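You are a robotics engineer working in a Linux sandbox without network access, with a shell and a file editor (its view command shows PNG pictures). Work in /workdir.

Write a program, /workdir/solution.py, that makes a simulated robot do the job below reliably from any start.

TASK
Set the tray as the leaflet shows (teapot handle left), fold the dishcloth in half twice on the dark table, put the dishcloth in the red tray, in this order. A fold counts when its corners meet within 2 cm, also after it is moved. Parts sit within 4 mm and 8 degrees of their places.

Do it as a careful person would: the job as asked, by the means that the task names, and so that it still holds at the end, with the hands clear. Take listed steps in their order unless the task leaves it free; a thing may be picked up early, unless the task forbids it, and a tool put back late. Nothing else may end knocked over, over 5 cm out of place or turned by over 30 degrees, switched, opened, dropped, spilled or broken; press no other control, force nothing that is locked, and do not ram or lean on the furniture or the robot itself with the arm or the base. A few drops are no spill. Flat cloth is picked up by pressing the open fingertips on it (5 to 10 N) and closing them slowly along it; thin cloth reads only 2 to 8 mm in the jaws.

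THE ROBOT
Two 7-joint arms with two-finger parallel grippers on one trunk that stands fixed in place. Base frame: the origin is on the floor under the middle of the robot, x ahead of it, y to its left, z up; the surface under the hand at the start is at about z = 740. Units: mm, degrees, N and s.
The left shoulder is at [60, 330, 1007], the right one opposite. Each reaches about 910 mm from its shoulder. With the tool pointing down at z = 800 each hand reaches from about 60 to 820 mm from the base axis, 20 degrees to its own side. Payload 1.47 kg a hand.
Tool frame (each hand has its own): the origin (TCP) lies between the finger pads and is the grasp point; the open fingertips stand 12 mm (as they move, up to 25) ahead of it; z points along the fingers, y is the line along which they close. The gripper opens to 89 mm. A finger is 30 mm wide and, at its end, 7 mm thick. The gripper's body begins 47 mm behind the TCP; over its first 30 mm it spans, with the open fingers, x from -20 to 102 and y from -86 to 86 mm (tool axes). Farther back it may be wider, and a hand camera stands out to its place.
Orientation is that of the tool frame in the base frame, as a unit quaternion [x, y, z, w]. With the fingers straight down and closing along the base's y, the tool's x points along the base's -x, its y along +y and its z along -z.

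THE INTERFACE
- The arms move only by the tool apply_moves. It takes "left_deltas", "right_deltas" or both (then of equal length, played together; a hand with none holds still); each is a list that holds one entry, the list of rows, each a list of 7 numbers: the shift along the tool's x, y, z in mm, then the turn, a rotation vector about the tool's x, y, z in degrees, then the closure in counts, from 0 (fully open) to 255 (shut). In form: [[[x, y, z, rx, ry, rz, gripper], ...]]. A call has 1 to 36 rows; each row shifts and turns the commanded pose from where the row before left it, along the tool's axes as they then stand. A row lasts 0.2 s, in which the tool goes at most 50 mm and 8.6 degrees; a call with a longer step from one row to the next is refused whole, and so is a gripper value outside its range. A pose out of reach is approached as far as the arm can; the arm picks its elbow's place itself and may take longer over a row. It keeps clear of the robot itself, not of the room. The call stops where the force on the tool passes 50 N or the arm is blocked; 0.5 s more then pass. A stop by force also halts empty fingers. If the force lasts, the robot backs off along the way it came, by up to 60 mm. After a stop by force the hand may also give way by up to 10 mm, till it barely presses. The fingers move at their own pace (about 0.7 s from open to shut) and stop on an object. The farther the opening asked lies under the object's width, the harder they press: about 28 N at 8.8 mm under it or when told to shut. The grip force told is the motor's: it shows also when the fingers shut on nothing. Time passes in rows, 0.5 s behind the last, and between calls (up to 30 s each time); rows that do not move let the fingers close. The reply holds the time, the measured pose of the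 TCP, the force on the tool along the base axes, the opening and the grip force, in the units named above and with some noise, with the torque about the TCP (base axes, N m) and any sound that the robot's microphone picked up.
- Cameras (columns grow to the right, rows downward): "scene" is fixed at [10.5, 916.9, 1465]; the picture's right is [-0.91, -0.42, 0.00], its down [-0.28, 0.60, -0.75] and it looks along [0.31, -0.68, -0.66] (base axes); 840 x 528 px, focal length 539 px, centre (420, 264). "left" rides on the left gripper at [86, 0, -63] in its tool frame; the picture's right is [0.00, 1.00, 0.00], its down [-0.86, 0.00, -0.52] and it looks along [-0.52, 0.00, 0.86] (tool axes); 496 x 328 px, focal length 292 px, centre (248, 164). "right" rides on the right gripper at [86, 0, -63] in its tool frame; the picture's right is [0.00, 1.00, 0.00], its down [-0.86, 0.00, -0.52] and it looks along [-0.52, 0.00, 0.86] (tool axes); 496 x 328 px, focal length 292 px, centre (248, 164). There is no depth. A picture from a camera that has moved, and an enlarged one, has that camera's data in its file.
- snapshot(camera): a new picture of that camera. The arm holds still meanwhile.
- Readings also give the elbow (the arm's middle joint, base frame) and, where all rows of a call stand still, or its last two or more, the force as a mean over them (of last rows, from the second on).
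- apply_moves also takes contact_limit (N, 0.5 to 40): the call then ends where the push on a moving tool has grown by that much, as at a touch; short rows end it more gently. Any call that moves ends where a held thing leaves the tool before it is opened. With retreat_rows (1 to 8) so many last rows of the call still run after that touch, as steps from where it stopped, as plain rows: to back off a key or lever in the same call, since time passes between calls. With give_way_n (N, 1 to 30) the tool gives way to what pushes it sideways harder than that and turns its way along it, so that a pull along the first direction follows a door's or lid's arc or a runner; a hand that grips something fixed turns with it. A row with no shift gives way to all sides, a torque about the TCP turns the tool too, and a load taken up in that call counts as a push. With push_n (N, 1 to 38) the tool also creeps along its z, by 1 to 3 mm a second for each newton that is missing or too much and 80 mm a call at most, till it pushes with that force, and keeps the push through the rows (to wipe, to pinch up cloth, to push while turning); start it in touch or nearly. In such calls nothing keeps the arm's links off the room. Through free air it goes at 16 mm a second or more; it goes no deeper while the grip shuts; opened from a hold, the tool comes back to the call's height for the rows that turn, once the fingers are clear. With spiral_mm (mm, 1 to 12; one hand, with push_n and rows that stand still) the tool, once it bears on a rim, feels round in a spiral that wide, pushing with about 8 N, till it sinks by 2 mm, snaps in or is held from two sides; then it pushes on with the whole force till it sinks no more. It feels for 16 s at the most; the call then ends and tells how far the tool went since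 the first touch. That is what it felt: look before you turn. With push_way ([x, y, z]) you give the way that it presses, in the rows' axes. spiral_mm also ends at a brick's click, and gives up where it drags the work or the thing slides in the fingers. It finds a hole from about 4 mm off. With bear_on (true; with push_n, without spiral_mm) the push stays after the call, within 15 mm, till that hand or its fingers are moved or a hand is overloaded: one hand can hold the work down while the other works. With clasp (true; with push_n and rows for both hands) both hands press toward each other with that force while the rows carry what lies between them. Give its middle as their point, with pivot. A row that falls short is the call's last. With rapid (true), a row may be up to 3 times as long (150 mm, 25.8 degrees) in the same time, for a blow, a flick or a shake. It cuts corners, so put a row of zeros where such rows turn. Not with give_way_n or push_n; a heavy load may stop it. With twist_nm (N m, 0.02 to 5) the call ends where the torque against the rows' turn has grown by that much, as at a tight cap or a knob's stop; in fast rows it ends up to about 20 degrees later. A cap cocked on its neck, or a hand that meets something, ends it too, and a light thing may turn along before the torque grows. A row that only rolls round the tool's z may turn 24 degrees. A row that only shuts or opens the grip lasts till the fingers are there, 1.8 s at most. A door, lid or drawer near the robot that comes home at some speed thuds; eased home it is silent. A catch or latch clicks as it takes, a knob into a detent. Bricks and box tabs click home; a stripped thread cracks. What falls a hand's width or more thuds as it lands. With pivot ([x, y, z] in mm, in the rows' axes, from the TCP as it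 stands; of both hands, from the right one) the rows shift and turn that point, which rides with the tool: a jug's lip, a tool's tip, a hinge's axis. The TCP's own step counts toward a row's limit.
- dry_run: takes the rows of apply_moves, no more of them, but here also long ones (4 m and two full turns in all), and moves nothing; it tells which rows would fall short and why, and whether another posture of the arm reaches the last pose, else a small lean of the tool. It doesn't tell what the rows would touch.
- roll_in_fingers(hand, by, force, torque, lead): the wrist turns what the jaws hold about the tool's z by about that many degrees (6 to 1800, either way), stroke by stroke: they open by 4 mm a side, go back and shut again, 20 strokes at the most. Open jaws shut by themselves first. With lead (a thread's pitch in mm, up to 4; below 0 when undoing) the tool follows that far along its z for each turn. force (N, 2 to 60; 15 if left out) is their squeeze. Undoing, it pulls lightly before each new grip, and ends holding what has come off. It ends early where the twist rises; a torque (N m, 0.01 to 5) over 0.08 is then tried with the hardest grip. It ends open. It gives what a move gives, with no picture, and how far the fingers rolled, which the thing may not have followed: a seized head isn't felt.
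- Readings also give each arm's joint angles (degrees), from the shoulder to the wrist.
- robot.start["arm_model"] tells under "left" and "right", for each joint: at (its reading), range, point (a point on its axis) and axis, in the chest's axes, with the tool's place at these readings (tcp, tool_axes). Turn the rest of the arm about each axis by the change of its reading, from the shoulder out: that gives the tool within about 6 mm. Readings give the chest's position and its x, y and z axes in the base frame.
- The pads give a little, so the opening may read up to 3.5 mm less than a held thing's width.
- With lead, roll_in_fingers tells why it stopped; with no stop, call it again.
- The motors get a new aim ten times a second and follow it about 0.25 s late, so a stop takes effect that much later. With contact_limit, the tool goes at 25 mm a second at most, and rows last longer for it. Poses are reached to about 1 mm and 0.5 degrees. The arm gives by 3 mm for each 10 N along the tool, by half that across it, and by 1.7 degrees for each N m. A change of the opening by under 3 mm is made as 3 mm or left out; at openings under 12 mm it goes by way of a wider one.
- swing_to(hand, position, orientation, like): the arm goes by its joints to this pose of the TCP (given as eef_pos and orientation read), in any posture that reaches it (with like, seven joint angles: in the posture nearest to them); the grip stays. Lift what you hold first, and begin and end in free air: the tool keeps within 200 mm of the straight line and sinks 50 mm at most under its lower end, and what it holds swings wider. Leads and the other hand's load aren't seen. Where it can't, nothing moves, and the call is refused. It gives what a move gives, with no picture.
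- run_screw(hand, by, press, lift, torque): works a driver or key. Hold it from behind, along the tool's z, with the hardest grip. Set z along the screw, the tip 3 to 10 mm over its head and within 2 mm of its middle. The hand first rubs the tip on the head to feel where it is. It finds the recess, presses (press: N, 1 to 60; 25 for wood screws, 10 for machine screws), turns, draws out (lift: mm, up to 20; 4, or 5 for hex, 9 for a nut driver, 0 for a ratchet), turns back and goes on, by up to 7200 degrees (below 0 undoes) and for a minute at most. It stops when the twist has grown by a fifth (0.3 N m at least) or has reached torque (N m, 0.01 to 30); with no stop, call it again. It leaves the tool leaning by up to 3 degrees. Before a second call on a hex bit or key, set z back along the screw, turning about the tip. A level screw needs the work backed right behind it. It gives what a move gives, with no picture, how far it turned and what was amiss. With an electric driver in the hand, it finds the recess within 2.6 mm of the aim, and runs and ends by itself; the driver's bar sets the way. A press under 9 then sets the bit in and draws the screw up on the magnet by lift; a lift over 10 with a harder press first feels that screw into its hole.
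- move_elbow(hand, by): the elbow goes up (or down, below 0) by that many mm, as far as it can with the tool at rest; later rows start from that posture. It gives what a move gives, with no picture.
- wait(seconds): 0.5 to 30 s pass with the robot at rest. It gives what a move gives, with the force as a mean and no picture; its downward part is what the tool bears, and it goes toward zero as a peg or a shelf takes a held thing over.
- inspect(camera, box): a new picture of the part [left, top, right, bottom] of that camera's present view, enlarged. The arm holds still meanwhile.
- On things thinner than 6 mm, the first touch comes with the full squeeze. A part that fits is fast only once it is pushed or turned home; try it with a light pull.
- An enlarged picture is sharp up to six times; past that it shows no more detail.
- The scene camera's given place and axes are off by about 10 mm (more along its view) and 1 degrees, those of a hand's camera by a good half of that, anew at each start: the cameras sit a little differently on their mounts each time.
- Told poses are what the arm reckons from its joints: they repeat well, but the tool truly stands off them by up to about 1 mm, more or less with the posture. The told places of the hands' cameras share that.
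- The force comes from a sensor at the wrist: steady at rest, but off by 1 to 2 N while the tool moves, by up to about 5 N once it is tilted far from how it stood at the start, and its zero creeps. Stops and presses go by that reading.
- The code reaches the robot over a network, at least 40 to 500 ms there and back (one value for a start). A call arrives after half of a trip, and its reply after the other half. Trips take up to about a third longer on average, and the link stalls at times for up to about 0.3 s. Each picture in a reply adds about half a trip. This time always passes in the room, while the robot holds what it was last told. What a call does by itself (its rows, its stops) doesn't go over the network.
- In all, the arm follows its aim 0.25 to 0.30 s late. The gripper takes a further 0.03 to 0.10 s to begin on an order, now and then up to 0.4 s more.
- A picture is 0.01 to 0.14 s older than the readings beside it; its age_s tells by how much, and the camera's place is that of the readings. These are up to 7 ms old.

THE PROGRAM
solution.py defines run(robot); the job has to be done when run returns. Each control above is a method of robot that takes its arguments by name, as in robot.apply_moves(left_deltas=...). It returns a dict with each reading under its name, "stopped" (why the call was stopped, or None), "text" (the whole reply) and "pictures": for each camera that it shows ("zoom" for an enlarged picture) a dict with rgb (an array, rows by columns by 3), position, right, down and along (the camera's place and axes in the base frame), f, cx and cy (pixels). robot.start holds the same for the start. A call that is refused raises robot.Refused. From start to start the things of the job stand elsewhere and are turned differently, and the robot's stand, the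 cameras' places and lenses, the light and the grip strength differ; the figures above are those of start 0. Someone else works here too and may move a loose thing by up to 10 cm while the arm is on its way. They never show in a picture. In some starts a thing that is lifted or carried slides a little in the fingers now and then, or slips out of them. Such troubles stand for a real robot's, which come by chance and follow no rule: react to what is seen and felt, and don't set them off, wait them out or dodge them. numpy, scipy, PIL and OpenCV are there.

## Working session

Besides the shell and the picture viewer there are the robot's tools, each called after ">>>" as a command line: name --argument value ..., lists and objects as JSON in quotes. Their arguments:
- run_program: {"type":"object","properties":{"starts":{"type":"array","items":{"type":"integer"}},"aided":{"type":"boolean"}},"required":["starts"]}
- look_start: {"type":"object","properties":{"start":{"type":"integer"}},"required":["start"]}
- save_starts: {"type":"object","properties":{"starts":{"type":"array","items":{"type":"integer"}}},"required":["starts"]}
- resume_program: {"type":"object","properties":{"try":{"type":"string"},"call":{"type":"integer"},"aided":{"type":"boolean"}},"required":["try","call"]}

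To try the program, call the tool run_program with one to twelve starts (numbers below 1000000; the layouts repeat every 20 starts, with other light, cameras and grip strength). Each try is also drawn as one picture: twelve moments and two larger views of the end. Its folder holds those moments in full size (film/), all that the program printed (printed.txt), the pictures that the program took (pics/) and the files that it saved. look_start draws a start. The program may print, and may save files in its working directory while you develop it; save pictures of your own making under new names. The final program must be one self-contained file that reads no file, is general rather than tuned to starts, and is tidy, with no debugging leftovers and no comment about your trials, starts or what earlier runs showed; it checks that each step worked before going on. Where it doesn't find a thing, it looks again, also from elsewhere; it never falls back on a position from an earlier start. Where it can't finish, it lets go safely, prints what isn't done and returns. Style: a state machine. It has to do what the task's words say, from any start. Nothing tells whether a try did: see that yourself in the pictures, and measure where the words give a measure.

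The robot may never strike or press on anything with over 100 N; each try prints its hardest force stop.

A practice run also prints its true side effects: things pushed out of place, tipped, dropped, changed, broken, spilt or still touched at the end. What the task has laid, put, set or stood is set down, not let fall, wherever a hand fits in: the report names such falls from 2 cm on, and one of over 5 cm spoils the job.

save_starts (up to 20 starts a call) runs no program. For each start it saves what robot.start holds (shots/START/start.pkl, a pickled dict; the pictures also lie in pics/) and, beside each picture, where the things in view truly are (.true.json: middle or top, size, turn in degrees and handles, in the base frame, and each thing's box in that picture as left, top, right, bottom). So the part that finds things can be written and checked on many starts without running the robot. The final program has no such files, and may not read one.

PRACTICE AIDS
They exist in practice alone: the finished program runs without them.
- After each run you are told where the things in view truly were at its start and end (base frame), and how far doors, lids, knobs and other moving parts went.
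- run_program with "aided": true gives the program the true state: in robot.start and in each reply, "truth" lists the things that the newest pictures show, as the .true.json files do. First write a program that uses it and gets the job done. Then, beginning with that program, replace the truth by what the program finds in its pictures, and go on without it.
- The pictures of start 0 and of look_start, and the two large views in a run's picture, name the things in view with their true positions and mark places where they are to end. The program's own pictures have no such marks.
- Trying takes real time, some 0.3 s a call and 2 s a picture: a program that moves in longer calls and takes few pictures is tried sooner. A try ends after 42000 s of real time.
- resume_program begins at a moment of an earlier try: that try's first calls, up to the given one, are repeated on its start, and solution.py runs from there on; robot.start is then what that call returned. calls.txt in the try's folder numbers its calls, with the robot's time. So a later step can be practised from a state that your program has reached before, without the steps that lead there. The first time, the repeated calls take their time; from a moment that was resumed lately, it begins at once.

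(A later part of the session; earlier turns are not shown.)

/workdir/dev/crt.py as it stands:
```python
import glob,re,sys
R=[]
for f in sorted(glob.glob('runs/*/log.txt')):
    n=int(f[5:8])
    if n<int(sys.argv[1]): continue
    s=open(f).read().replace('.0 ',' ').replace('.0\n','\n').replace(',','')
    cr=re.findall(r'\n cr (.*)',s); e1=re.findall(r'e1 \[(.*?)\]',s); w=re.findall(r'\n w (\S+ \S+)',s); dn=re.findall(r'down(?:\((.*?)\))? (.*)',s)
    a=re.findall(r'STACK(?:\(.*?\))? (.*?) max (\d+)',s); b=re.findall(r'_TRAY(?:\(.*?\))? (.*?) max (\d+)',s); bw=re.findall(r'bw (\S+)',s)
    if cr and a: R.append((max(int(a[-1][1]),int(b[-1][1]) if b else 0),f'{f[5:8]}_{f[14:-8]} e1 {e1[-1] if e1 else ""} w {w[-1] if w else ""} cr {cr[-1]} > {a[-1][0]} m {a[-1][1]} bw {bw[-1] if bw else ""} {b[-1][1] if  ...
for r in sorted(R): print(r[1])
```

```bash
cd /workdir; cat src/b_things.py src/d_cloth.py
```

```text
# ---------------------------------------------------------------- the tea things

RED, GREEN, BLUE = np.eye(3)


class Rim(NamedTuple):
    """A level circle that the cameras measure."""
    height: float       # above the foot
    edges: tuple        # radius of each edge, and +1 or -1 as it gets lighter or darker outward
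    tone: np.ndarray    # the colour in which the edges show
    face: float         # a radius at which the thing's own colour shows


@dataclass(frozen=True, eq=False)
class Kind:
    """The shape of a round part. Heights count from its foot."""
    name: str
    colour: str
    width: float        # across the place where it is gripped
    grip: float         # height of the fingertips in that grip
    rim: Rim
    hull: tuple         # upright cylinders (x, y, radius, top) that enclose it

    @property
    def top(self):
        return max(c[3] for c in self.hull)


TEAPOT = Kind('teapot', 'red', 68.6, 56.5, Rim(64, ((27.4, 1),), RED, 31), (
    (0, 0, 46, 44), (0, 0, 40, 52), (0, 0, 34.3, 64),
    (55, 0, 10, 51), (70, 0, 11, 57), (85, 0, 13, 64), (0, -50, 9, 50), (0, -63, 8, 61)))
STRAINER = Kind('strainer', 'white', 59, 30, Rim(36, ((23.9, 1), (29.5, -1)), BLUE, 27), ((0, 0, 29.5, 36),))
TEAPOT_LID = Kind('teapot lid', 'red', 18, 17, Rim(9.5, ((29.5, -1),), RED, 22), ((0, 0, 29.5, 12), (0, 0, 9, 32)))
CADDY = Kind('caddy', 'green', 50.5, 48, Rim(70, ((20.0, 1),), BLUE, 10), ((0, 0, 25.5, 70),))
CADDY_LID = Kind('caddy lid', 'green', 52, 5, Rim(20, ((25.5, -1),), GREEN - RED / 2, 15), ((0, 0, 26, 20),))
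CUP = Kind('cup', 'white', 48.5, 32, Rim(50, ((21.3, 1), (24.5, -1)), BLUE, 23), ((0, 0, 24.5, 50),))
TEA_SET = {TEAPOT: 1, STRAINER: 1, TEAPOT_LID: 1, CADDY: 1, CADDY_LID: 1, CUP: 4}

HEADROOM = 15.0     # how high over the table and the things on it a part is carried
TRAY_HALF = np.array([87.0, 135.0])
TRAY_FLOOR, RING_TOP = TABLE + 8, TABLE + 12.4
RINGS = np.array([(34, 20, 34.2), (40, -88.2, 28.7),                    # x, y and radius on the tray
                  (-52.3, 96, 23.7), (-52.3, 32, 23.7), (-52.3, -32, 23.7), (-52.3, -96, 23.7)])


@dataclass(eq=False)
class Part:
    """A part where it stands; turn is the heading of the teapot's handle."""
    kind: Kind
    foot: np.ndarray
    turn: float = 0.0
    placed: bool = False

    def hull(self):
        hull = np.array(self.kind.hull, float)
        centres = turned(hull[:, :3] * [1, 1, 0], self.turn) + self.foot
        return np.c_[centres[:, :2], hull[:, 2], hull[:, 3] + self.foot[2]]

    def underside(self):
        """Points that bound the part from below while it is carried."""
        return np.array([at(c, self.foot[2]) + c[2] * way(a) for c in self.hull() for a in range(0, 360, 30)])


@dataclass
class Tray:
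    centre: np.ndarray
    turn: float = 0.0

    def ring(self, index):
        return self.centre + turned(at(RINGS[index], RING_TOP - TABLE), self.turn)

    def hull(self):
        spots = [(x, y, 0) for x in np.linspace(-79, 79, 10) for y in np.linspace(-127, 127, 15)]
        return np.array([(x, y, 10, TABLE + 16) for x, y, _ in turned(spots, self.turn) + self.centre])


class Leaflet(NamedTuple):
    """The leaflet on its stand, which leans back from its foot."""
    foot: np.ndarray
    turn: float

    def hull(self):
        grid = np.array([(x, y, 0) for x in np.linspace(6, 196, 11) for y in np.linspace(-212, 212, 21)])
        tops = TABLE + np.minimum(grid[:, 0] + 16, 196) * 1.4
        return np.c_[(turned(grid, self.turn) + self.foot)[:, :2], np.full(len(grid), 14), tops]

    def foot_near(self, point):
        along = way(self.turn + 90)
        return self.foot + along * np.clip((point - self.foot) @ along, -190, 190)


def clearance(points, hulls):
    """The least gap between the points and the upright cylinders."""
    beside = np.linalg.norm(points[:, None, :2] - hulls[:, :2], axis=2) - hulls[:, 2]
    return float(np.maximum(beside, points[:, None, 2] - hulls[:, 3]).min())


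def opening_for(kind):
    return min(kind.width + 16, 84)


def hand_gap(pose, width, hulls):
    """The room round a hand at this pose; the fingers may come nearer to things than the rest."""
    points = pose.to_base(hand_points(width))
    fingers = 2 * len(finger_points(width))
    return min(clearance(points[:fingers], hulls), clearance(points[fingers:], hulls) / 2,
               (points[fingers:, 2].min() - TABLE) / 2)


def grasp_pose(part, yaw, pitch):
    return tips_at(part.foot + Z * part.kind.grip, part.kind.width, yaw, pitch)


class Grasp(NamedTuple):
    """The hand's yaws for taking a part and for setting it down, and its pitch."""
    take: float
    put: float
    pitch: float


def plan_grasp(arm, part, goal, hulls):
    """The grasp with the most room round the hand, where the part stands and where it is to stand."""
    def merit(thing, yaw, pitch, width):
        pose = grasp_pose(thing, yaw, pitch)
        if not (arm.reaches(pose) and arm.reaches(pose.shifted(Z * 90))):
            return -1e3
        return min(hand_gap(pose, width, hulls), 14) - abs(arm.polar(pose)[2] - 180) / 100

    if part.kind is TEAPOT:
        offsets = [side + skew for side in (90, 270) for skew in range(-30, 31, 15)]
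        takes, puts = np.add(offsets, part.turn), np.add(offsets, goal.turn)
    else:
        takes = puts = np.arange(0, 360, 10.0)
    best = None
    for pitch in (0, 10, -10, 20, -20, 30):
        take = np.array([merit(part, yaw, pitch, opening_for(part.kind)) for yaw in takes])
        put = np.array([merit(goal, yaw, pitch, part.kind.width + 8) for yaw in puts])
        score = np.minimum.outer(take, put) + np.add.outer(take, put) / 4 - abs(pitch) / 3
        if part.kind is TEAPOT:
            score = np.where(np.eye(len(takes)), score, -1e4)
        i, j = np.unravel_index(score.argmax(), score.shape)
        if best is None or score[i, j] > best[0]:
            best = score[i, j], min(take[i], put[j]), takes[i], puts[j], pitch
        if best[0] > 18 - (abs(pitch) + 10) / 3:
            break
    if best[1] < -3:
        raise Trouble(f'there is no room or reach to move the {part.kind.name}')
    return Grasp(*best[2:])


def travel(arm, goal, hulls, width):
    """Takes the empty hand up, across and down to the goal."""
    start, points = arm.pose, hand_points(max(arm.width, width))
    for height in np.arange(min(start.p[2], goal.p[2]), TABLE + 340, 15).tolist() + [TABLE + 340]:
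        ends = [q.raised_to(max(height, q.p[2])) for q in (start, goal)]
        if all(clearance(q.to_base(points), hulls) > 18 for q in arm.route(*ends, 18)[:-1]):
            break
    arm.must(ends[0], *[Step(q, width) for q in arm.route(*ends)], goal, pace=40, hold=1)


def convey(arm, load, goal, hulls):
    """Carries a part to the goal, round things rather than over them, so that it never hangs higher than it must."""
    start = arm.pose
    points = np.vstack([hand_points(arm.width), (load.underside() - start.p) @ start.axes])
    lowest = start.p[2] - load.foot[2] + TABLE + HEADROOM
    direct = [q.raised_to(lowest) for q in [start] + arm.route(start, goal, int(apart(start.p, goal.p) / 16) + 4)]
    aside = way(heading(goal.p - start.p) + 90)

    def lift(pose):
        spots = pose.to_base(points)
        over = cdist(spots[:, :2], hulls[:, :2]) < hulls[:, 2] + 10
        return ((hulls[:, 3] + HEADROOM - spots[:, 2:]) * over).max()

    def detour(where, by):
        bends = np.interp(np.linspace(0, 1, len(direct)), [0, where - 0.1, where + 0.1, 1], [0, by, by, 0])
        poses = [q.shifted(aside * bend) for q, bend in zip(direct, bends)]
        if by and not all(arm.reaches(q) and arm.polar(q)[1] > 220 for q in poses[1:-1]):
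            return np.inf, poses
        lifts = maximum_filter1d([lift(q) for q in poses], 3)
        legs = np.linalg.norm(np.diff([q.p for q in poses], axis=0), axis=1)
        return legs @ (15 + np.minimum(lifts[1:], 50)) ** 2, [q.shifted(Z * up) for q, up in zip(poses, lifts)]

    ways = [detour(0.5, 0)] + [detour(where, by) for where in (0.3, 0.5, 0.7) for by in (-120, -75, -35, 35, 75, 120)]
    arm.must(*min(ways, key=lambda w: w[0])[1], goal, pace=20, hold=1)


def look_at(arm, target, distance, yaw, hulls):
    """A picture of the target from above, or None where the arm has no such pose."""
    pose = arm.vantage(target, distance, yaw)
    if pose is None or clearance(pose.to_base(hand_points(OPEN)), hulls) < 20:
        return None
    travel(arm, pose, hulls, OPEN)
    return arm.look()


# ---------------------------------------------------------------- seeing the cloth

def blueness(plan):
    rgb = plan.blur(plan.rgb, 0.8) + 8
    return np.log(rgb[..., 2] / rgb[..., 0])


def blue_squares(plan):
    """The dark squares of the check pattern: the largest group of blue spots at the pattern's pitch."""
    blue = blueness(plan)
    spots = plan.blur(blue, 2.5) - plan.blur(blue, 7)
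    inside = cv2.erode(plan.seen.astype(np.uint8), plan.disc(8), borderValue=0) > 0
    cells = plan.peaks(np.where(inside & (plan.blur(blue, 2.5) > 0.2), spots, 0), 0.12, 9)
    if len(cells) < 6:
        return np.zeros((0, 3))
    gaps = np.linalg.norm(cells[:, None] - cells, axis=2) * plan.scale
    linked = (abs(gaps - 30) < 6).astype(int)
    linked *= ((linked @ linked * (abs(gaps - 42) < 7)) >= 2).any(1)
    groups = connected_components(linked * linked.T, directed=False)[1]
    cells = cells[groups == np.bincount(groups).argmax()]
    i, j = cells.T
    steps = [(spots[i + a, j + b] - spots[i - a, j - b])
             / (4 * spots[i, j] - 2 * spots[i + a, j + b] - 2 * spots[i - a, j - b]) for a, b in ((1, 0), (0, 1))]
    return plan.place(cells + np.clip(np.transpose(steps), -0.5, 0.5))


class Sheet:
    """The cloth's outline, with the rectangle round it: x and y are that rectangle's axes."""

    def __init__(self, edge, squares, whole):
        self.edge, self.squares, self.whole = edge, squares, whole
        centre, _, angle = cv2.minAreaRect(edge[:, :2].astype(np.float32))
        self.centre, self.turn = at(centre, edge[0, 2]), (angle + 45) % 90 - 45
        self.x, self.y = way(self.turn), way(self.turn + 90)
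        self.size = np.array([np.ptp(edge @ self.x), np.ptp(edge @ self.y)])

    def ends(self, point, axis):
        """Where the line through the point along the axis leaves the cloth, behind and ahead."""
        along, aside = (self.edge - point) @ axis, (self.edge - point) @ np.cross(Z, axis)
        along = along[abs(aside) < abs(aside).min() + 10]
        middle = (along.min() + along.max()) / 2
        return point + axis * np.median(along[along <= middle]), point + axis * np.median(along[along >= middle])

    def middle(self, point, axis):
        return np.mean(self.ends(point, axis), axis=0)

    def corner(self, sx, sy):
        """The outline's corner on the side of these signs of x and y."""
        return self.edge[(self.edge @ (sx * self.x + sy * self.y)).argmax()]

    def last_square(self, sx, sy):
        """Where the top ply's last row of squares meets its last column, on the side of these signs."""
        axes = np.array([sx * self.x, sy * self.y])
        spots = (self.squares - self.centre) @ axes.T
        last = spots[spots.sum(1).argmax()]
        return self.centre + spots[np.linalg.norm(spots - last, axis=1) < 50].max(0) @ axes

    def trimmed_edge(self):
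        """The outline without what merely touches the cloth: each side ends where a good part of it ends."""
        pattern = Sheet(self.squares, self.squares, True)
        axes = np.array([pattern.x, pattern.y])
        reaches = [[(self.ends(square, axis) - pattern.centre) @ axis for axis in axes] for square in self.squares]
        behind, ahead = np.percentile(np.abs(reaches), 25, axis=0).T + 3
        return pattern.centre + np.clip((self.edge - pattern.centre) @ axes.T, -behind, ahead) @ axes

    def measures(self, size, under, over):
        return bool(np.all((self.size > size - under) & (self.size < size + over)))


def find_sheet(view, near, z=TABLE + 1.5):
    """The cloth as this view shows it, or None."""
    plan = Plan(view, at(near, z), 330)
    squares = blue_squares(plan)
    if len(squares) < 6:
        return None
    checked = np.zeros(plan.seen.shape, np.uint8)
    cv2.fillConvexPoly(checked, cv2.convexHull(plan.cell(squares)[:, ::-1].astype(np.int32)), 1)
    blue, light = blueness(plan), plan.rgb.mean(2)
    white, bright = np.percentile(blue[checked > 0], 15), np.median(light[checked > 0])
    around = cv2.dilate(checked, plan.disc(70)) & plan.seen
    ground = np.median(blue[(around > 0) & (blue < white - 0.15)])
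    mask = around & (blue > white - min((white - ground) / 2, 0.35)) & (light > 0.3 * bright)
    mask = cv2.morphologyEx(mask, cv2.MORPH_OPEN, plan.disc(3))
    labels = cv2.connectedComponents(mask, connectivity=4)[1]
    mask = (labels == np.bincount(labels[(checked & mask) > 0]).argmax()).astype(np.uint8)
    contour = max(cv2.findContours(mask, cv2.RETR_EXTERNAL, cv2.CHAIN_APPROX_NONE)[0], key=len)[:, 0, ::-1]
    hidden = cv2.dilate(1 - around, plan.disc(3))

    def sheet_with(edge):
        return Sheet(edge, squares, hidden[tuple(np.clip(plan.cell(edge), 0, len(hidden) - 1).T)].mean() < 0.02)

    sheet = sheet_with(plan.place(contour))
    return sheet if sheet.whole else sheet_with(sheet.trimmed_edge())


def calibrate_on_cloth(arm, views, near):
    """Fits the camera's mount to the pattern's squares. Till there is a first fit, the outline helps to match them."""
    sightings, marks = [], None
    for view in filter(None, views):
        sheet = find_sheet(view, near)
        if sheet:
            places = sheet.squares if arm.calibrated else sheet.squares - sheet.centre
            marks = places if marks is None else marks
            gaps = cdist(places, marks)
            good = gaps.min(1) < 11
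            sightings.append((view, gaps.argmin(1)[good], view.project(sheet.squares[good]), sheet.centre[2]))
    if len(sightings) > 1:
        calibrate(arm, sightings)


def corner_slide(view, near, x, y):
    """How far the cloth's corner that points along x + y has slid from near; None where it doesn't show."""
    plan = Plan(view, near, 60, 0.5)
    offsets = plan.place(np.indices(plan.seen.shape).transpose(1, 2, 0)) - near
    along_x, along_y = offsets @ x, offsets @ y
    tone = plan.blur(shade(plan.rgb, 2 * BLUE - 1.5 * RED), 0.6)
    cloth, table = plan.seen & (along_x < -15) & (along_y < -12), plan.seen & (abs(along_x - 25) < 10)
    if min(cloth.sum(), table.sum()) < 200 or np.median(tone[cloth]) < np.median(tone[table]) + 0.3:
        return None
    mask = plan.seen & (tone > (np.median(tone[cloth]) + np.median(tone[table])) / 2)
    labels = cv2.connectedComponents(cv2.morphologyEx(mask.astype(np.uint8), cv2.MORPH_OPEN, plan.disc(1)))[1]
    mask = labels == np.bincount(labels[cloth], labels[cloth] > 0).argmax()
    offset = offsets[mask][(along_x + along_y)[mask].argmax()]
    return offset if np.linalg.norm(offset) < 35 else None


def cloth_share(view, spot, sample):
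    """How much of the table round the spot has the colour that the cloth has round the sample."""
    here, there = (Plan(view, p, 30) for p in (spot, sample))
    white = np.percentile(blueness(there)[there.seen], 25)
    return float(np.mean(blueness(here)[here.seen] > white - 0.18))


class RedTray(NamedTuple):
    centre: np.ndarray
    turn: float

    HALF, HEIGHT = np.array([120.0, 100.0]), 30.0

    def hull(self):
        rim = turned(rectangle(self.HALF - 4)[0][::3], self.turn) + self.centre
        return np.array([(x, y, 5, TABLE + self.HEIGHT) for x, y, _ in rim])

    def holds(self, points):
        return bool(np.all(abs(turned(points - self.centre, -self.turn)[:, :2]) < self.HALF))


def find_red_tray(view, near):
    """The red tray as this view shows it, or None."""
    slopes = Slopes(Plan(view, at(near, TABLE + RedTray.HEIGHT), 400, 2.5), RED - GREEN)
    score, centre, turn = slopes.best(*rectangle(RedTray.HALF), range(-90, 90, 2))
    return RedTray(at(centre, TABLE), turn) if score > 0.5 else None


# ---------------------------------------------------------------- handling the cloth

class Hold(NamedTuple):
    """Where and how a hand holds the cloth; p is the spot under the fingertips."""
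    p: np.ndarray
    yaw: float
    pitch: float = 0.0

    def moved(self, by):
        return self._replace(p=self.p + by)

    def pose(self, height, width=0.0, shift=0.0, roll=0.0):
        """The pose with the lowest edge of the fingertips this high over the table."""
        point = at(self.p + shift, TABLE + height + 15 * abs(np.sin(np.radians(self.pitch))))
        return tips_at(point, width, self.yaw, self.pitch, roll)


def leaning(point, width, yaw, lean):
    """The pose of a hand that leans to one side, with its lower fingertip resting on the point."""
    width = max(width, 4)
    pose = tips_at(point, width, yaw, roll=-lean)
    return pose.shifted(Z * 7 * np.sin(np.radians(lean)) - pose.axes[:, 1] * width / 2)


class Hands:
    """One hand or both, each with its hold, moving as one."""

    def __init__(self, rig, holds):
        self.rig, self.holds = rig, holds

    def move(self, steps, **options):
        """Runs steps(arm, hold) on each arm."""
        return self.rig.move({arm: steps(arm, hold) for arm, hold in self.holds.items()}, **options)

    def must(self, steps, **options):
        self.rig.must({arm: steps(arm, hold) for arm, hold in self.holds.items()}, **options)

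    def shift(self, by):
        self.holds = {arm: hold.moved(by) for arm, hold in self.holds.items()}

    def press(self, force, rows):
        self.move(lambda arm, hold: [Step(rows=rows)], push_n=force, bear_on=True)

    def rise(self, by, pace=15):
        self.move(lambda arm, hold: [arm.pose.shifted(Z * by)], pace=pace, hold=1)

    def have_cloth(self, least=1.0):
        return all(least < arm.width < 16 for arm in self.holds)

    def rub(self, widths, force):
        """Takes the jaws through these openings while the fingertips keep pressing on the cloth."""
        def steps(arm, _):
            return [Step(arm.pose.shifted(Z * (fingertip(max(w, 14)) - fingertip(arm.asked))), w) for w in widths]

        self.move(steps, hold=2, push_n=force, bear_on=True)

    def pinch(self, opening):
        """Gathers a single ply into a ridge under each hand, shuts on it and lifts it a little."""
        self.must(lambda arm, hold: [Step(hold.pose(40, opening), opening)], hold=2)
        self.must(lambda arm, hold: [hold.pose(4, opening)], pace=8, hold=1)
        self.press(7, 3)
        self.rub([*np.linspace(opening, 14, int((opening - 14) / 6) + 2)[1:], 0], 7)
        self.move(lambda arm, hold: [hold.pose(35)], pace=15, hold=1)

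    def stroke_flat(self, toward, lean=5.7, force=5):
        """Pins the cloth with one finger of each hand while the other opens over it, rising as it goes."""
        def shut(hold, height):
            return Step(hold.pose(height, roll=lean * np.sign(way(hold.yaw + 90) @ toward)), 0)

        def opened(arm, width):
            ahead = arm.pose.axes[:, 2] * (fingertip(0) - fingertip(width))
            return Step(arm.pose.shifted(ahead + (toward + Z * np.radians(lean)) * width / 2), width)

        self.move(lambda arm, hold: [arm.pose.shifted(Z * 37), shut(hold, 50)], pace=25, hold=1)
        self.move(lambda arm, hold: [shut(hold, 10)], pace=10, hold=1)
        self.press(force, 5)
        self.move(lambda arm, hold: [opened(arm, width) for width in np.linspace(14, 70, 9)],
                  hold=2, push_n=force, bear_on=True)
        self.move(lambda arm, hold: [arm.pose.shifted(Z * 14), Step(width=84), Step(width=74), arm.pose.shifted(Z * 50)],
                  pace=12, hold=1)

    def knead(self):
        """Ruffles the cloth under the open jaws and draws it out again, which takes a curl out of it."""
        if not self.move(lambda arm, hold: [hold.pose(18, 44)], pace=5, contact_limit=6):
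            self.press(4, 10)
            self.rub((36, 28, 20, 28, 36, 44), 4)
        self.rise(60)


class EdgeGrip(Hands):
    """A grip on all plies of an edge, of which a plain pinch takes only the top one.

    One finger stays on the cloth at the hold. The other starts on the table beyond the edge, which lies toward out,
    and shoves the edge up into an arch between the jaws.
    """

    FORCE = 10.0

    def __init__(self, rig, holds, out, opening, plies):
        super().__init__(rig, holds)
        self.out, self.opening, self.plies = out, opening, plies
        self.drop = dict.fromkeys(holds, 0.85 * plies)      # how far the outer fingertip stands below the inner

    def roll(self, arm, width):
        side = np.sign(way(self.holds[arm].yaw + 90) @ self.out)
        return float(-side * np.degrees(self.drop[arm] / (max(width, 20) + 7)))

    def over(self, arm, height):
        return self.holds[arm].pose(height, self.opening, self.out * self.opening / 2, self.roll(arm, self.opening))

    def outer_share(self, arm, unloaded):
        """The share of the hand's push that its outer finger bears."""
        force, torque = np.array([arm.reading('force'), arm.reading('ft_torque')]) - unloaded
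        torque = torque * 1000 - np.cross(arm.pose.axes[:, 2] * fingertip(arm.width), force)
        return 0.5 + torque @ np.cross(self.out, Z) / max(force[2], 1) / (arm.width + 7)

    def bear_down(self, outer_share):
        """Presses the open fingers down, and rolls each hand till both its fingers bear."""
        self.must(lambda arm, hold: [Step(self.over(arm, 25), self.opening)], hold=2)
        self.must(lambda arm, hold: [self.over(arm, 2 * self.plies + 4)], pace=8, hold=3)
        unloaded = {arm: [arm.reading('force'), arm.reading('ft_torque')] for arm in self.holds}
        self.press(self.FORCE, 7)
        for _ in range(4):
            excess = {arm: self.outer_share(arm, unloaded[arm]) - outer_share for arm in self.holds}
            uneven = [arm for arm in self.holds if abs(excess[arm]) >= 0.13]
            if not uneven:
                break
            before = {arm: self.roll(arm, self.opening) for arm in self.holds}
            for arm in uneven:
                self.drop[arm] -= np.clip(2 * excess[arm], -0.8, 0.8)
            self.move(lambda arm, hold: [arm.pose.rolled(self.roll(arm, self.opening) - before[arm])],
                      hold=5, push_n=self.FORCE, bear_on=True)

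    def stroke(self, widths, force):
        """Takes the jaws through these openings while the inner fingers stay where they are."""
        def step(arm, width):
            first, last = max(arm.asked, 4), max(width, 4)
            pose = arm.pose.rolled(self.roll(arm, last) - self.roll(arm, first))
            return Step(pose.shifted(arm.pose.axes[:, 2] * (fingertip(first) - fingertip(last))
                                     + self.out * (last - first) / 2), width)

        self.move(lambda arm, hold: [step(arm, width) for width in widths], hold=2, push_n=force, bear_on=True)

    def take(self):
        self.bear_down(outer_share=0.3)
        last = 8 + 3 * self.plies
        self.stroke([*np.linspace(self.opening, last, int((self.opening - last) / 5) + 2)[1:], 0], self.FORCE)
        self.move(lambda arm, hold: [hold.pose(16 + 2 * self.plies)], pace=8, hold=2)

    def give_back(self):
        """Sets the edge down, lets the arch spring open and strokes it flat."""
        height = 2 * self.plies + 4
        self.move(lambda arm, hold: [hold.pose(height)] + [Step(hold.pose(height, w, self.out * (w - 4) / 2), w)
                                                           for w in np.linspace(20, self.opening, 4)], pace=8, hold=3)
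        self.shift(-self.out * 30)
        self.stroke_flat(self.out, lean=4)
```

```bash
cd /workdir; cat src/e_tea.py
```

```text
# ---------------------------------------------------------------- setting the tray

class Place(NamedTuple):
    """A place in the leaflet. Heights count from the tray's floor."""
    kind: Kind
    ring: int
    seat: float         # height of the part's foot when it sits there
    brim: float         # height of what it has to pass into or over
    play: float = 2.0   # how far above its seat the hand may feel a touch when it has gone in
    push: float = 0.0   # N with which it is pushed home


LEAFLET = (Place(TEAPOT, 0, 0, 5, play=2.5), Place(STRAINER, 0, 30, 64, play=12), Place(TEAPOT_LID, 0, 59, 66, play=4),
           Place(CADDY, 1, 0, 5), Place(CADDY_LID, 1, 56, 70, play=11, push=15),
           *(Place(CUP, k, 0, 5) for k in (5, 4, 3, 2)))
HANDLE_LEFT = 90.0
SQUEEZE = 11.0      # how far under a part's width the jaws are driven


class Table:
    """What is known to stand on the table."""

    def __init__(self):
        self.tray, self.red_tray, self.leaflet, self.parts = None, None, None, []

    @property
    def loose(self):
        return [part for part in self.parts if not part.placed]

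    def hulls(self, *but):
        things = [self.tray, self.red_tray, self.leaflet] + [part for part in self.parts if part not in but]
        return np.vstack([np.zeros(4)] + [thing.hull() for thing in things if thing])

    def on_ring(self, index):
        """The parts that are set on this ring, from the bottom up."""
        return sorted((part for part in self.parts if part.placed and apart(part.foot, self.tray.ring(index)) < 15),
                      key=lambda part: part.foot[2])

    @property
    def free_rings(self):
        return [k for k in range(len(RINGS)) if not self.on_ring(k)]

    def sight_loose(self, view, kinds, near, half):
        """The parts of these kinds that the view shows standing loose on the table or on the tray."""
        def on_tray(sighting):
            kind, foot = sighting.part.kind, sighting.part.foot
            if clearance(foot[None], self.tray.hull()) > 0:
                return sighting
            rim = view.onto(view.project(foot + Z * kind.rim.height), TRAY_FLOOR + 2 + kind.rim.height)
            return sight_part(view, kind, rim - Z * kind.rim.height)

        taken = np.vstack([self.leaflet.hull()] + [part.hull() for part in self.parts if part.placed])
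        sightings = [on_tray(s) for kind in kinds for s in find_parts(view, kind, at(near, TABLE), half)]
        return [s for s in sightings if s and clearance(s.part.foot[None], taken) > 12]

    def locate_leaflet(self, arm):
        for shift in ((100, -20), (120, 130), (120, -170), (220, 0)):
            view = look_at(arm, self.tray.centre + at(shift, 0), 540, 180, self.hulls())
            leaflet = view and find_leaflet(view, self.tray)
            if leaflet:
                self.leaflet = leaflet
                return
        raise Trouble('the leaflet was not found')

    def move_tray(self, tray):
        for part in self.parts:
            if part.placed:
                part.foot = tray.centre + turned(part.foot - self.tray.centre, tray.turn - self.tray.turn)
                part.turn += tray.turn - self.tray.turn
        self.tray = tray

    def take_stock(self, sightings, wanted):
        """Takes for the loose parts those on which two views agree. Returns the kinds that are still missing."""
        def votes(one):
            return sum(s.score - 0.45 for s in sightings
                       if s.part.kind is one.part.kind and apart(s.part.foot, one.part.foot) < 5)

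        missing, found = list(wanted), []
        for sighting in sorted(sightings, key=lambda s: (-votes(s), -s.score)):
            part = sighting.part
            if votes(sighting) > 0.6 and part.kind in missing and all(apart(part.foot, p.foot) > 40 for p in found):
                missing.remove(part.kind)
                found.append(part)
        self.parts = [part for part in self.parts if part.placed] + found
        return missing

    def update(self, view):
        """Follows the loose parts in a close view. Returns those that it shows."""
        shown = []
        for part in self.loose:
            sighting = sight_part(view, part.kind, part.foot, 5)
            if not sighting and fit_rim(view, part.kind.rim, part.foot).seen > 0.8:
                others = [p for p in self.loose if p is not part]
                sighting = next((s for s in self.sight_loose(view, [part.kind], part.foot, 120)
                                 if s.score > 0.6 and all(apart(s.part.foot, p.foot) > 45 for p in others)), None)
            if sighting:
                part.foot = sighting.part.foot
                part.turn = sighting.part.turn if sighting.score > 0.55 else part.turn
                shown.append(part)
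        return shown


class TraySetting:
    """The states in which the left hand sets the tray. Each returns the next."""

    CLOSE = (((0, 20), 300, 270), ((0, 0), 250, 180), ((0, -20), 300, 90))      # aim from the tray, distance, yaw
    SURVEY = (((-140, -90), 400, 180), ((-140, 150), 400, 180), ((-20, 270), 420, 180), ((120, 170), 450, 180),
              ((-110, -40), 380, 270), ((-100, 220), 380, 90), ((80, 260), 400, 90), ((-200, 60), 330, 270),
              ((60, -100), 450, 180), ((-60, 380), 420, 180))
    PROBES = [0 * X] + [r * way(a) for r, angles in ((2.4, (0, 180, 90, 270)), (4.8, range(0, 360, 45)), (7.2, (0, 180)))
                        for a in angles]

    def __init__(self, rig, table, then):
        self.arm, self.table, self.then = rig.left, table, then
        self.todo = list(LEAFLET)
        self.part = self.goal = self.grasp = self.held = None

    @property
    def place(self):
        return self.todo[0]

    def look_at(self, target, distance, yaw):
        return look_at(self.arm, target, distance, yaw, self.table.hulls())

    def find_tray(self):
        table = self.table
        for spot in ((520, 230), (520, 60), (520, 400), (650, 230)):
            view = self.look_at(at(spot, TABLE), 540, 180)
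            tray = view and find_tray(view, at(spot, TABLE))
            if not tray:
                continue
            if len(table.free_rings) > 2:
                tray = fit_tray(view, tray, table.free_rings, (0, 180))
            if not table.tray or apart(tray.centre, table.tray.centre) > 6:
                table.move_tray(Tray(at(tray.centre, TABLE), tray.turn))
            return self.find_leaflet
        raise Trouble('the bamboo tray was not found')

    def find_leaflet(self):
        self.table.locate_leaflet(self.arm)
        return self.measure_tray if self.table.free_rings else self.survey

    def sight_rings(self, vantages):
        table, free, sightings = self.table, self.table.free_rings, []
        for shift, distance, yaw in vantages:
            view = self.look_at(table.tray.centre + at(shift, 0), distance, yaw)
            rings = view and see_rings(view, fit_tray(view, table.tray, free), free)
            if rings:
                sightings.append((view, np.array(list(rings)), view.project(list(rings.values())), RING_TOP))
        return sightings

    def measure_tray(self):
        """Measures the rings from three sides. With two views from afar, that shows how the camera sits on the hand."""
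        table, sightings = self.table, self.sight_rings(self.CLOSE)
        if not self.arm.calibrated:
            if len(sightings) == len(self.CLOSE):
                calibrate(self.arm, sightings)
            if not self.arm.calibrated:
                raise Trouble("the tray's rings were not seen well")
            calibrate(self.arm, sightings + self.sight_rings(self.SURVEY[:2]))
        rings = [ring for view, ids, pixels, z in sightings for ring in zip(ids, view.onto(pixels, z))]
        if len(rings) > 1:
            table.move_tray(tray_through(rings, table.tray))
        for part in table.on_ring(0)[-1:] + table.on_ring(1)[-1:]:
            fits = [fit_rim(view, part.kind.rim, part.foot, 5) for view, *_ in sightings]
            part.foot = np.mean([fit.foot for fit in fits if fit.good] or [part.foot], axis=0)
        return self.survey

    def survey(self):
        """Looks round the tray till all parts that are not yet on it are found."""
        table, wanted, sightings = self.table, [place.kind for place in self.todo], []
        missing = wanted
        for shift, distance, yaw in self.SURVEY:
            view = self.look_at(table.tray.centre + at(shift, 0), distance, yaw)
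            if view:
                sightings += table.sight_loose(view, set(wanted), table.tray.centre + at(shift, 0), 380)
                missing = table.take_stock(sightings, wanted)
            if not missing:
                return self.choose
        raise Trouble(f'the {missing[0].name} was not found')

    def choose(self):
        """Takes up the leaflet's next step."""
        if not self.todo:
            return self.review
        if abs(self.arm.reading('joint angles')[2]) > 35:
            self.arm.move(self.arm.pose.raised_to(max(self.arm.pose.p[2], TABLE + 230)))
            self.arm.go_to_rest()
        ring = self.table.tray.ring(self.place.ring)
        self.part = min((p for p in self.table.loose if p.kind is self.place.kind), key=lambda p: apart(p.foot, ring))
        return self.approach

    def seat(self):
        """The part as it is to sit."""
        below = self.table.on_ring(self.place.ring)
        centre = self.table.tray.ring(self.place.ring)
        if below:
            centre = 0.25 * centre + 0.75 * below[-1].foot
        return Part(self.place.kind, at(centre, TRAY_FLOOR + self.place.seat), HANDLE_LEFT + self.table.tray.turn)

    def approach(self):
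        """Goes over the part and sees whether it and its neighbours still stand where they stood."""
        table, part, kind = self.table, self.part, self.part.kind
        before = np.array([p.foot for p in table.loose])
        self.grasp = plan_grasp(self.arm, part, self.seat(), table.hulls(part, *table.on_ring(self.place.ring)))
        hover = grasp_pose(part, self.grasp.take, self.grasp.pitch).shifted(Z * (kind.top - kind.grip + 70))
        travel(self.arm, hover, table.hulls(), width=opening_for(kind))
        if part not in table.update(self.arm.look()):
            raise Trouble(f'the {kind.name} is not where it was')
        return self.approach if abs(before - [p.foot for p in table.loose]).max() > 8 else self.grip

    def grip(self):
        arm, part, kind = self.arm, self.part, self.part.kind
        pose = grasp_pose(part, self.grasp.take, self.grasp.pitch)
        above = pose.shifted(Z * (kind.top - kind.grip + 15))
        arm.move(above, hold=1)
        arm.settle(above)
        fit = fit_rim(arm.look(), kind.rim, part.foot)
        if fit.support < 0.4 or apart(fit.foot, part.foot) > 4:
            raise Trouble(f'the {kind.name} is not where it was')
        arm.move(pose, pace=5, contact_limit=6)
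        if arm.pose.p[2] > pose.p[2] + 4:
            raise Trouble(f'the fingers met something above the {kind.name}')
        arm.move(Step(width=kind.width - SQUEEZE, rows=2), hold=2)
        if abs(arm.width - kind.width + 1) > 3.5:
            raise Trouble(f'the fingers did not shut squarely on the {kind.name}')
        self.held = Held(arm, part)
        return self.carry

    def carry(self):
        arm, table, held = self.arm, self.table, self.held
        goal = self.seat()
        over = replace(goal, foot=at(goal.foot, TRAY_FLOOR + self.place.brim + 20))
        convey(arm, held.now(), held.pose_for(over, self.grasp.put), table.hulls(self.part))
        held.follow(arm.look())
        return self.set_down

    def set_down(self):
        """Lowers the part till it touches; where it lands on the brim, it is lifted and tried a little aside."""
        arm, held, place, goal = self.arm, self.held, self.place, self.seat()
        for shift in self.PROBES:
            pose = held.pose_for(goal, self.grasp.put).shifted(turned(shift, self.grasp.put))
            above = pose.shifted(Z * (place.brim - place.seat + 5))
            arm.move(arm.pose.raised_to(max(arm.pose.p[2], above.p[2])), above, hold=1)
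            arm.settle(above)
            arm.move(pose.shifted(-Z * 16), pace=2.5, contact_limit=5)
            held.check()
            if arm.pose.p[2] < pose.p[2] + place.play:
                break
        else:
            raise Trouble(f'the {place.kind.name} did not go into its place')
        if place.push:
            arm.move(Step(rows=10), push_n=place.push)
        self.part.foot, self.part.turn = goal.foot, goal.turn
        arm.move(Step(width=place.kind.width + 8), hold=2)
        self.held = None
        arm.move(arm.pose.shifted(Z * (place.kind.top - place.kind.grip + 65)), pace=20, hold=1)
        return self.check

    def check(self):
        """Sees whether the part sits in its place; if not, it is taken again."""
        part, goal, view = self.part, self.seat(), self.arm.look()
        fit = fit_rim(view, part.kind.rim, part.foot, 6)
        if fit.support < 0.4:
            raise Trouble(f'the {part.kind.name} is not where it was set')
        part.foot = fit.foot
        if part.kind is TEAPOT:
            part.turn = handle_heading(view, part.foot)[0]
        if apart(part.foot, goal.foot) > (4 if self.place.seat else 3.2) or abs(wrap(part.turn - goal.turn)) > 5.5:
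            raise Trouble(f'the {part.kind.name} does not sit in its place', self.approach)
        self.confirm_tray(view)
        part.placed = True
        self.todo.pop(0)
        self.table.update(view)
        return self.choose

    def confirm_tray(self, view):
        """Makes sure that the tray has stayed: by a ring in this view, else by its outline from above."""
        tray = self.table.tray
        if not see_rings(view, tray, set(self.table.free_rings) - {self.place.ring}):
            view = self.look_at(tray.centre, 450, 180)
            outline = view and find_tray(view, tray.centre)
            if outline and apart(outline.centre, tray.centre) > 8:
                raise Trouble('the bamboo tray is not where it was')

    def review(self):
        """Looks at the set tray from both ends. A part that sits too high seems to stand in two places."""
        table = self.table
        views = [self.look_at(table.tray.centre + Y * aside, 380, 180) for aside in (-110, 110)]
        for place in {place.ring: place for place in LEAFLET}.values():
            part, ring = table.on_ring(place.ring)[-1], table.tray.ring(place.ring)
            fits = [fit_rim(view, part.kind.rim, part.foot, 6) for view in views if view]
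            feet = [fit.foot for fit in fits if fit.support > 0.4]
            part.foot = np.mean(feet or [part.foot], axis=0)
            if not feet or apart(part.foot, ring) > 4.5 or apart(feet[0], feet[-1]) > 5.5:
                part.placed, self.todo = False, [place]
                raise Trouble(f'the {part.kind.name} no longer sits in its place', self.choose if feet else None)
        self.arm.go_to_rest()
        return self.then

    def left_undone(self):
        return [f'the {place.kind.name} is not set' for place in self.todo]

    def let_go(self):
        """Sets a part that is still held back where it was taken, and lifts the open hand clear."""
        arm, held, self.held = self.arm, self.held, None
        if held and held.holds:
            with suppress(Trouble):
                convey(arm, held.now(), held.pose.shifted(Z * 20), self.table.hulls(held.part))
            arm.move(arm.pose.shifted(Z * (TABLE - held.now().foot[2] - 10)), pace=5, contact_limit=5)
        if self.part:
            arm.move(Step(width=min(max(arm.width, self.part.kind.width) + 8, OPEN)), hold=2)
        arm.move(arm.pose.raised_to(max(arm.pose.p[2], TABLE + 170)), Step(width=OPEN), pace=20)

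    def recover(self):
        self.let_go()
        return self.find_tray


class Held:
    """A part in the hand: its foot and its axis in the tool's frame."""

    SLIDES = ((0, 0), (0, 6), (0, -6), (0, 12), (0, -12), (7, 0), (-7, 0), (7, 8), (-7, 8), (0, 18))

    def __init__(self, arm, part):
        self.arm, self.part, self.pose = arm, part, arm.pose
        self.foot = (part.foot - arm.pose.p) @ arm.pose.axes * [1, 0, 1]
        self.axis = Z @ arm.pose.axes
        self.first = self.measure(arm.look())

    def measure(self, view, slides=((0, 0),)):
        """Foot and axis as the view shows them, sought at each of these slides in turn; or None."""
        pose = view.pose
        for x, z in slides:
            fit = fit_rim(view, self.part.kind.rim, pose.to_base(self.foot + [x, 0, z]), 5, loose=True)
            if fit.seen > 0.4 and fit.support > (0.95 if x or z else 0.8):
                return (fit.foot - pose.p) @ pose.axes, fit.axis @ pose.axes
        return None

    @property
    def holds(self):
        return self.arm.width > self.part.kind.width - SQUEEZE + 2.5

    def check(self):
        if not self.holds:
            raise Trouble(f'the {self.part.kind.name} slipped out of the fingers')

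    def follow(self, view):
        """Takes account of a slide in the fingers. A small one along the line of sight can't be told from none."""
        self.check()
        last = self.measure(view, self.SLIDES)
        if self.first and last:
            slide, tilt = np.subtract(last, self.first)
            sight = self.foot + self.axis * self.part.kind.rim.height - CAMERA_PLACE
            slide -= sight * np.clip(slide[0], -5.5, 5.5) / sight[0]
            if np.linalg.norm(slide) > 3:
                self.foot = self.foot + slide * [1, 0, 1]
            if np.linalg.norm(tilt) > 0.12:
                self.axis = self.axis + tilt

    def now(self):
        pose = self.arm.pose
        return replace(self.part, foot=pose.to_base(self.foot), turn=self.part.turn + pose.yaw - self.pose.yaw)

    def pose_for(self, goal, yaw):
        """The pose of the hand with which the part stands upright as the goal."""
        if self.part.kind is TEAPOT:
            yaw = self.pose.yaw + goal.turn - self.part.turn
        pose = Pose(goal.foot, yaw, float(np.degrees(np.arctan2(self.axis[0], -self.axis[2]))))
        return pose.shifted(-pose.axes @ self.foot)
```

```bash
cd /workdir; python3 dev/crt.py 144; cat dev/sub.py; cat dev/pars.py; cat dev/hook.py | head -80
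```

```text
144_77 e1 -3 2 -14 5 w 5.9 3.5 cr -18 -13 -5 -4 -4 -3 -3 / -12 -6 -0 2 3 2 4 > 11 -3 4|9 -11 5|14 -3 -1 m 15 bw 3.8 15
144_66 e1 -6 0 -12 2 w 6.8 9.6 cr -20 -15 -12 -6 -4 / -12 -6 -5 5 13 > -2 -2 7|2 -12 6|13 -2 -2 m 17 bw 3.6 17
144_71 e1 -5 1 -13 2 w 8.1 13.2 cr -20 -16 -8 -6 -2 / -10 -2 -2 6 12 > -2 2 8|2 -8 7|12 -3 -1 m 17 bw 3.3 17
144_97 e1 -2 3 -12 6 w 8.5 3.2 cr -18 -8 -4 -4 -2 / -7 -3 1 2 2 > 2 -5 8|4 -14 10|13 -3 -1 m 17 bw 4 14
144_59 e1 -7 1 -11 3 w 9.3 10.2 cr -18 -13 -9 -2 -2 -2 / -12 -2 0 2 4 7 > -5 -5 6|7 -10 7|11 -3 -2 m 18 bw 3.8 15
144_70 e1 -8 3 -10 5 w 7.6 4.8 cr -20 -14 -9 -4 / -4 0 -0 6 > 13 3 9|15 -7 11|11 -3 -1 m 19 bw 4.4 17
144_75 e1 -2 0 -12 1 w 6.8 5.3 cr -15 -12 -8 -2 / -7 -3 -3 4 > -2 -5 4|-2 -16 5|12 -1 -1 m 21 bw 3.1 17
144_90 e1 -7 2 -10 3 w 8.4 4.8 cr -14 -14 -4 / 0 0 10 > 12 -1 9|14 -18 9|10 -2 -2 m 24 bw 2.4 20
def sub(f,a,b):
    f='/workdir/src/'+f; s=open(f).read(); assert s.count(a)==1,(f,a,s.count(a)); open(f,'w').write(s.replace(a,b))
def between(f,a,b,new):
    f='/workdir/src/'+f; s=open(f).read(); i=s.index(a); j=s.index(b,i); open(f,'w').write(s[:i]+new+s[j:])
CLOTH_ONLY=False
PARS=[{}]
PATIENCE=3
KINDS={'clay teapot':TEAPOT,'tea strainer':STRAINER,'teapot lid':TEAPOT_LID,'green tea caddy':CADDY,'caddy lid':CADDY_LID,'tasting cup':CUP}
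G={}
def tfoot(t):
    f=at(t['centre'],t['foot_top_z'][0]); return f+turned([12.8,26.7,0],t['yaw']) if t['name']=='clay teapot' else f
def terr(rig,part):
    T=[t for t in rig.truth or [] if KINDS.get(t['name']) is part.kind]
    if not T: return None
    t=min(T,key=lambda t:apart(tfoot(t),part.foot)); return np.round(part.foot-tfoot(t),1).tolist()+([round(wrap(part.turn-t['yaw']+90))] if part.kind is TEAPOT else [])+[t.get('tilt')]
def corners(rig):
    rig.reply=rig.robot.wait(seconds=.5)
    t=[t for t in rig.reply['truth'] if t['name']=='dishcloth'] or [t for t in rig.truth if t['name']=='dishcloth']
    return np.array(t[0]['own_corners'])[[1,0,2,3]],t[0]
def rep(rig,tag):
    c,t=corners(rig); d=np.linalg.norm(c[:,None]-c,axis=2); d2=np.linalg.norm((c[:,None]-c)[...,:2],axis=2)
    mv='' if 'NL' not in G or np.linalg.norm(c[1]-G['NL'])>60 else '(%d %d)'%tuple((c[1]-G['NL'])[:2]); G['NL']=c[1]
    log(tag+mv,'|'.join(' '.join(str(int(round(v))) for v in q) for q in c[[0,2,3]]-c[1]),*(('max',int(d.max()),int(d2.max())) if tag[0]!=' ' else ())); return c
ZS=[]
def shot(view,c,half,label):
    p=Plan(view,c,half,half/120); im=np.ascontiguousarray((p.rgb*(.4+.6*p.seen[...,None]))[::-1,::-1,::-1][:240,:240]).astype(np.uint8)
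    cv2.putText(im,label,(3,18),0,.6,(0,255,255),2); ZS.append(im); cv2.imwrite('z.png',np.hstack(ZS))
LAST={}
_look2=Arm.look
def look2(self,label=''):
    import inspect as I
    LAST[self.name]=v=_look2(self,label or I.stack()[1].function); return v
Arm.look=look2
_fc=corner_slide
CS=[]
def corner_slide(view,near,x,y):
    c=_fc(view,near,x,y); CS.append(c); return c
_cs=cloth_share
def cloth_share(view,*a):
    c=_cs(view,*a); log(' w',view.arm.width,view.arm.rig.right.width,'sh',int(100*c)); return c
_gb=EdgeGrip.give_back
def gb(self):
    log(' BAD',self.rig.left.width,self.rig.right.width); self.rig.left.look('bad'); self.rig.right.look('bad'); _gb(self)
EdgeGrip.give_back=gb
NOTE=rep
RV=[]
def REVIEW(part,fits,ring):
    RV.append((min(f.support for f in fits),apart(np.mean([f.foot for f in fits],0),ring),apart(fits[0].foot,fits[-1].foot)))
_mv2=Rig.move; PUTS=[]
def move2(self,paths,*a,**k):
    s=_mv2(self,paths,*a,**k)
    if k.get('contact_limit')==5: PUTS.append(round(self.left.pose.p[2]-paths[self.left][0].p[2]-16))
    if G.get('state')=='smooth':
        G['n']+=1
        pass
    return s
Rig.move=move2
def after(job,n):
    table=job.table; rig=job.rig if hasattr(job,'rig') else job.arm.rig; L,R=rig.left,rig.right
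    if n=='grip': G['f0']=job.held.foot
    if n=='carry':
        e=terr(rig,job.held.now())
        if e and (np.linalg.norm(e[:3])>2.8 or e[-1]>2) or (G['f0']!=job.held.foot).any(): log('slide',job.part.kind.name,len(META),job.held.foot-G['f0'],'err',e)
    if n=='check':
        e=terr(rig,replace(job.part,foot=at(min((table.tray.ring(k) for k in range(6)),key=lambda r:apart(r,job.part.foot)),job.part.foot[2]),turn=90))
        if e and (np.linalg.norm(e[:3])>2.8 or e[-1]>1): log('off',job.part.kind.name,e)
    if n=='take_stack': log(' bw',R.width)
    if n=='review': log('TEA',int(rig.reply['time_s']))
    if n=='check_double': c,_=corners(rig); G['NL']=c[1]; log('e1',(c[:2]-c[2:]).astype(int)[:,:2].ravel().tolist(),job.sheet.size.round())
    
    if n=='turn_over' and CS:
        k=np.array([[99]*3 if c is None else c for c in CS]); CS.clear(); log(' cr',*k[1::4,1].round(),'/',*k[3::4,1].round(),*(['lost',*np.nonzero(k[::2,1]==99)[0]] if (k[::2,1]==99).any() else [])); rep(rig,' down')
    if n in('check_stack','check_in_tray'):
        c=rep(rig,n[-5:].upper()); s=job.sheet; log(' sz',*s.size.round(),'st',*job.stagger()[:2].round(),'' if job.is_neat() else 'UNNEAT'); shot(LAST['right'],s.centre,125,n[-5:])
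def hook(cls,n):
    import functools,traceback
    f=getattr(cls,n)
    @functools.wraps(f)
    def g(job):
        G['state']=n; G['n']=0; rig=job.rig if hasattr(job,'rig') else job.arm.rig
        if n=='survey' and CLOTH_ONLY:
            t=job.table; hl=t.hulls; t.hulls=lambda *a,**k:np.vstack([hl(*a,**k),[[t.tray.centre[0]-150,t.tray.centre[1]-60,130,815]]]); rig.left.go_to_rest(); job.todo=[]; return job.then
        try: r=f(job)
        except Trouble as e:
            log('TROUBLE',n,str(e)[:90],int(rig.reply['time_s']),'pic',len(META),rig.left.width,rig.right.width,(job.part and terr(rig,job.part)) if cls is TraySetting else job.sheet and job.sheet.size)
            if cls is ClothFolding and job.sheet:
                shot(LAST['right'],job.sheet.centre,200,n)
```

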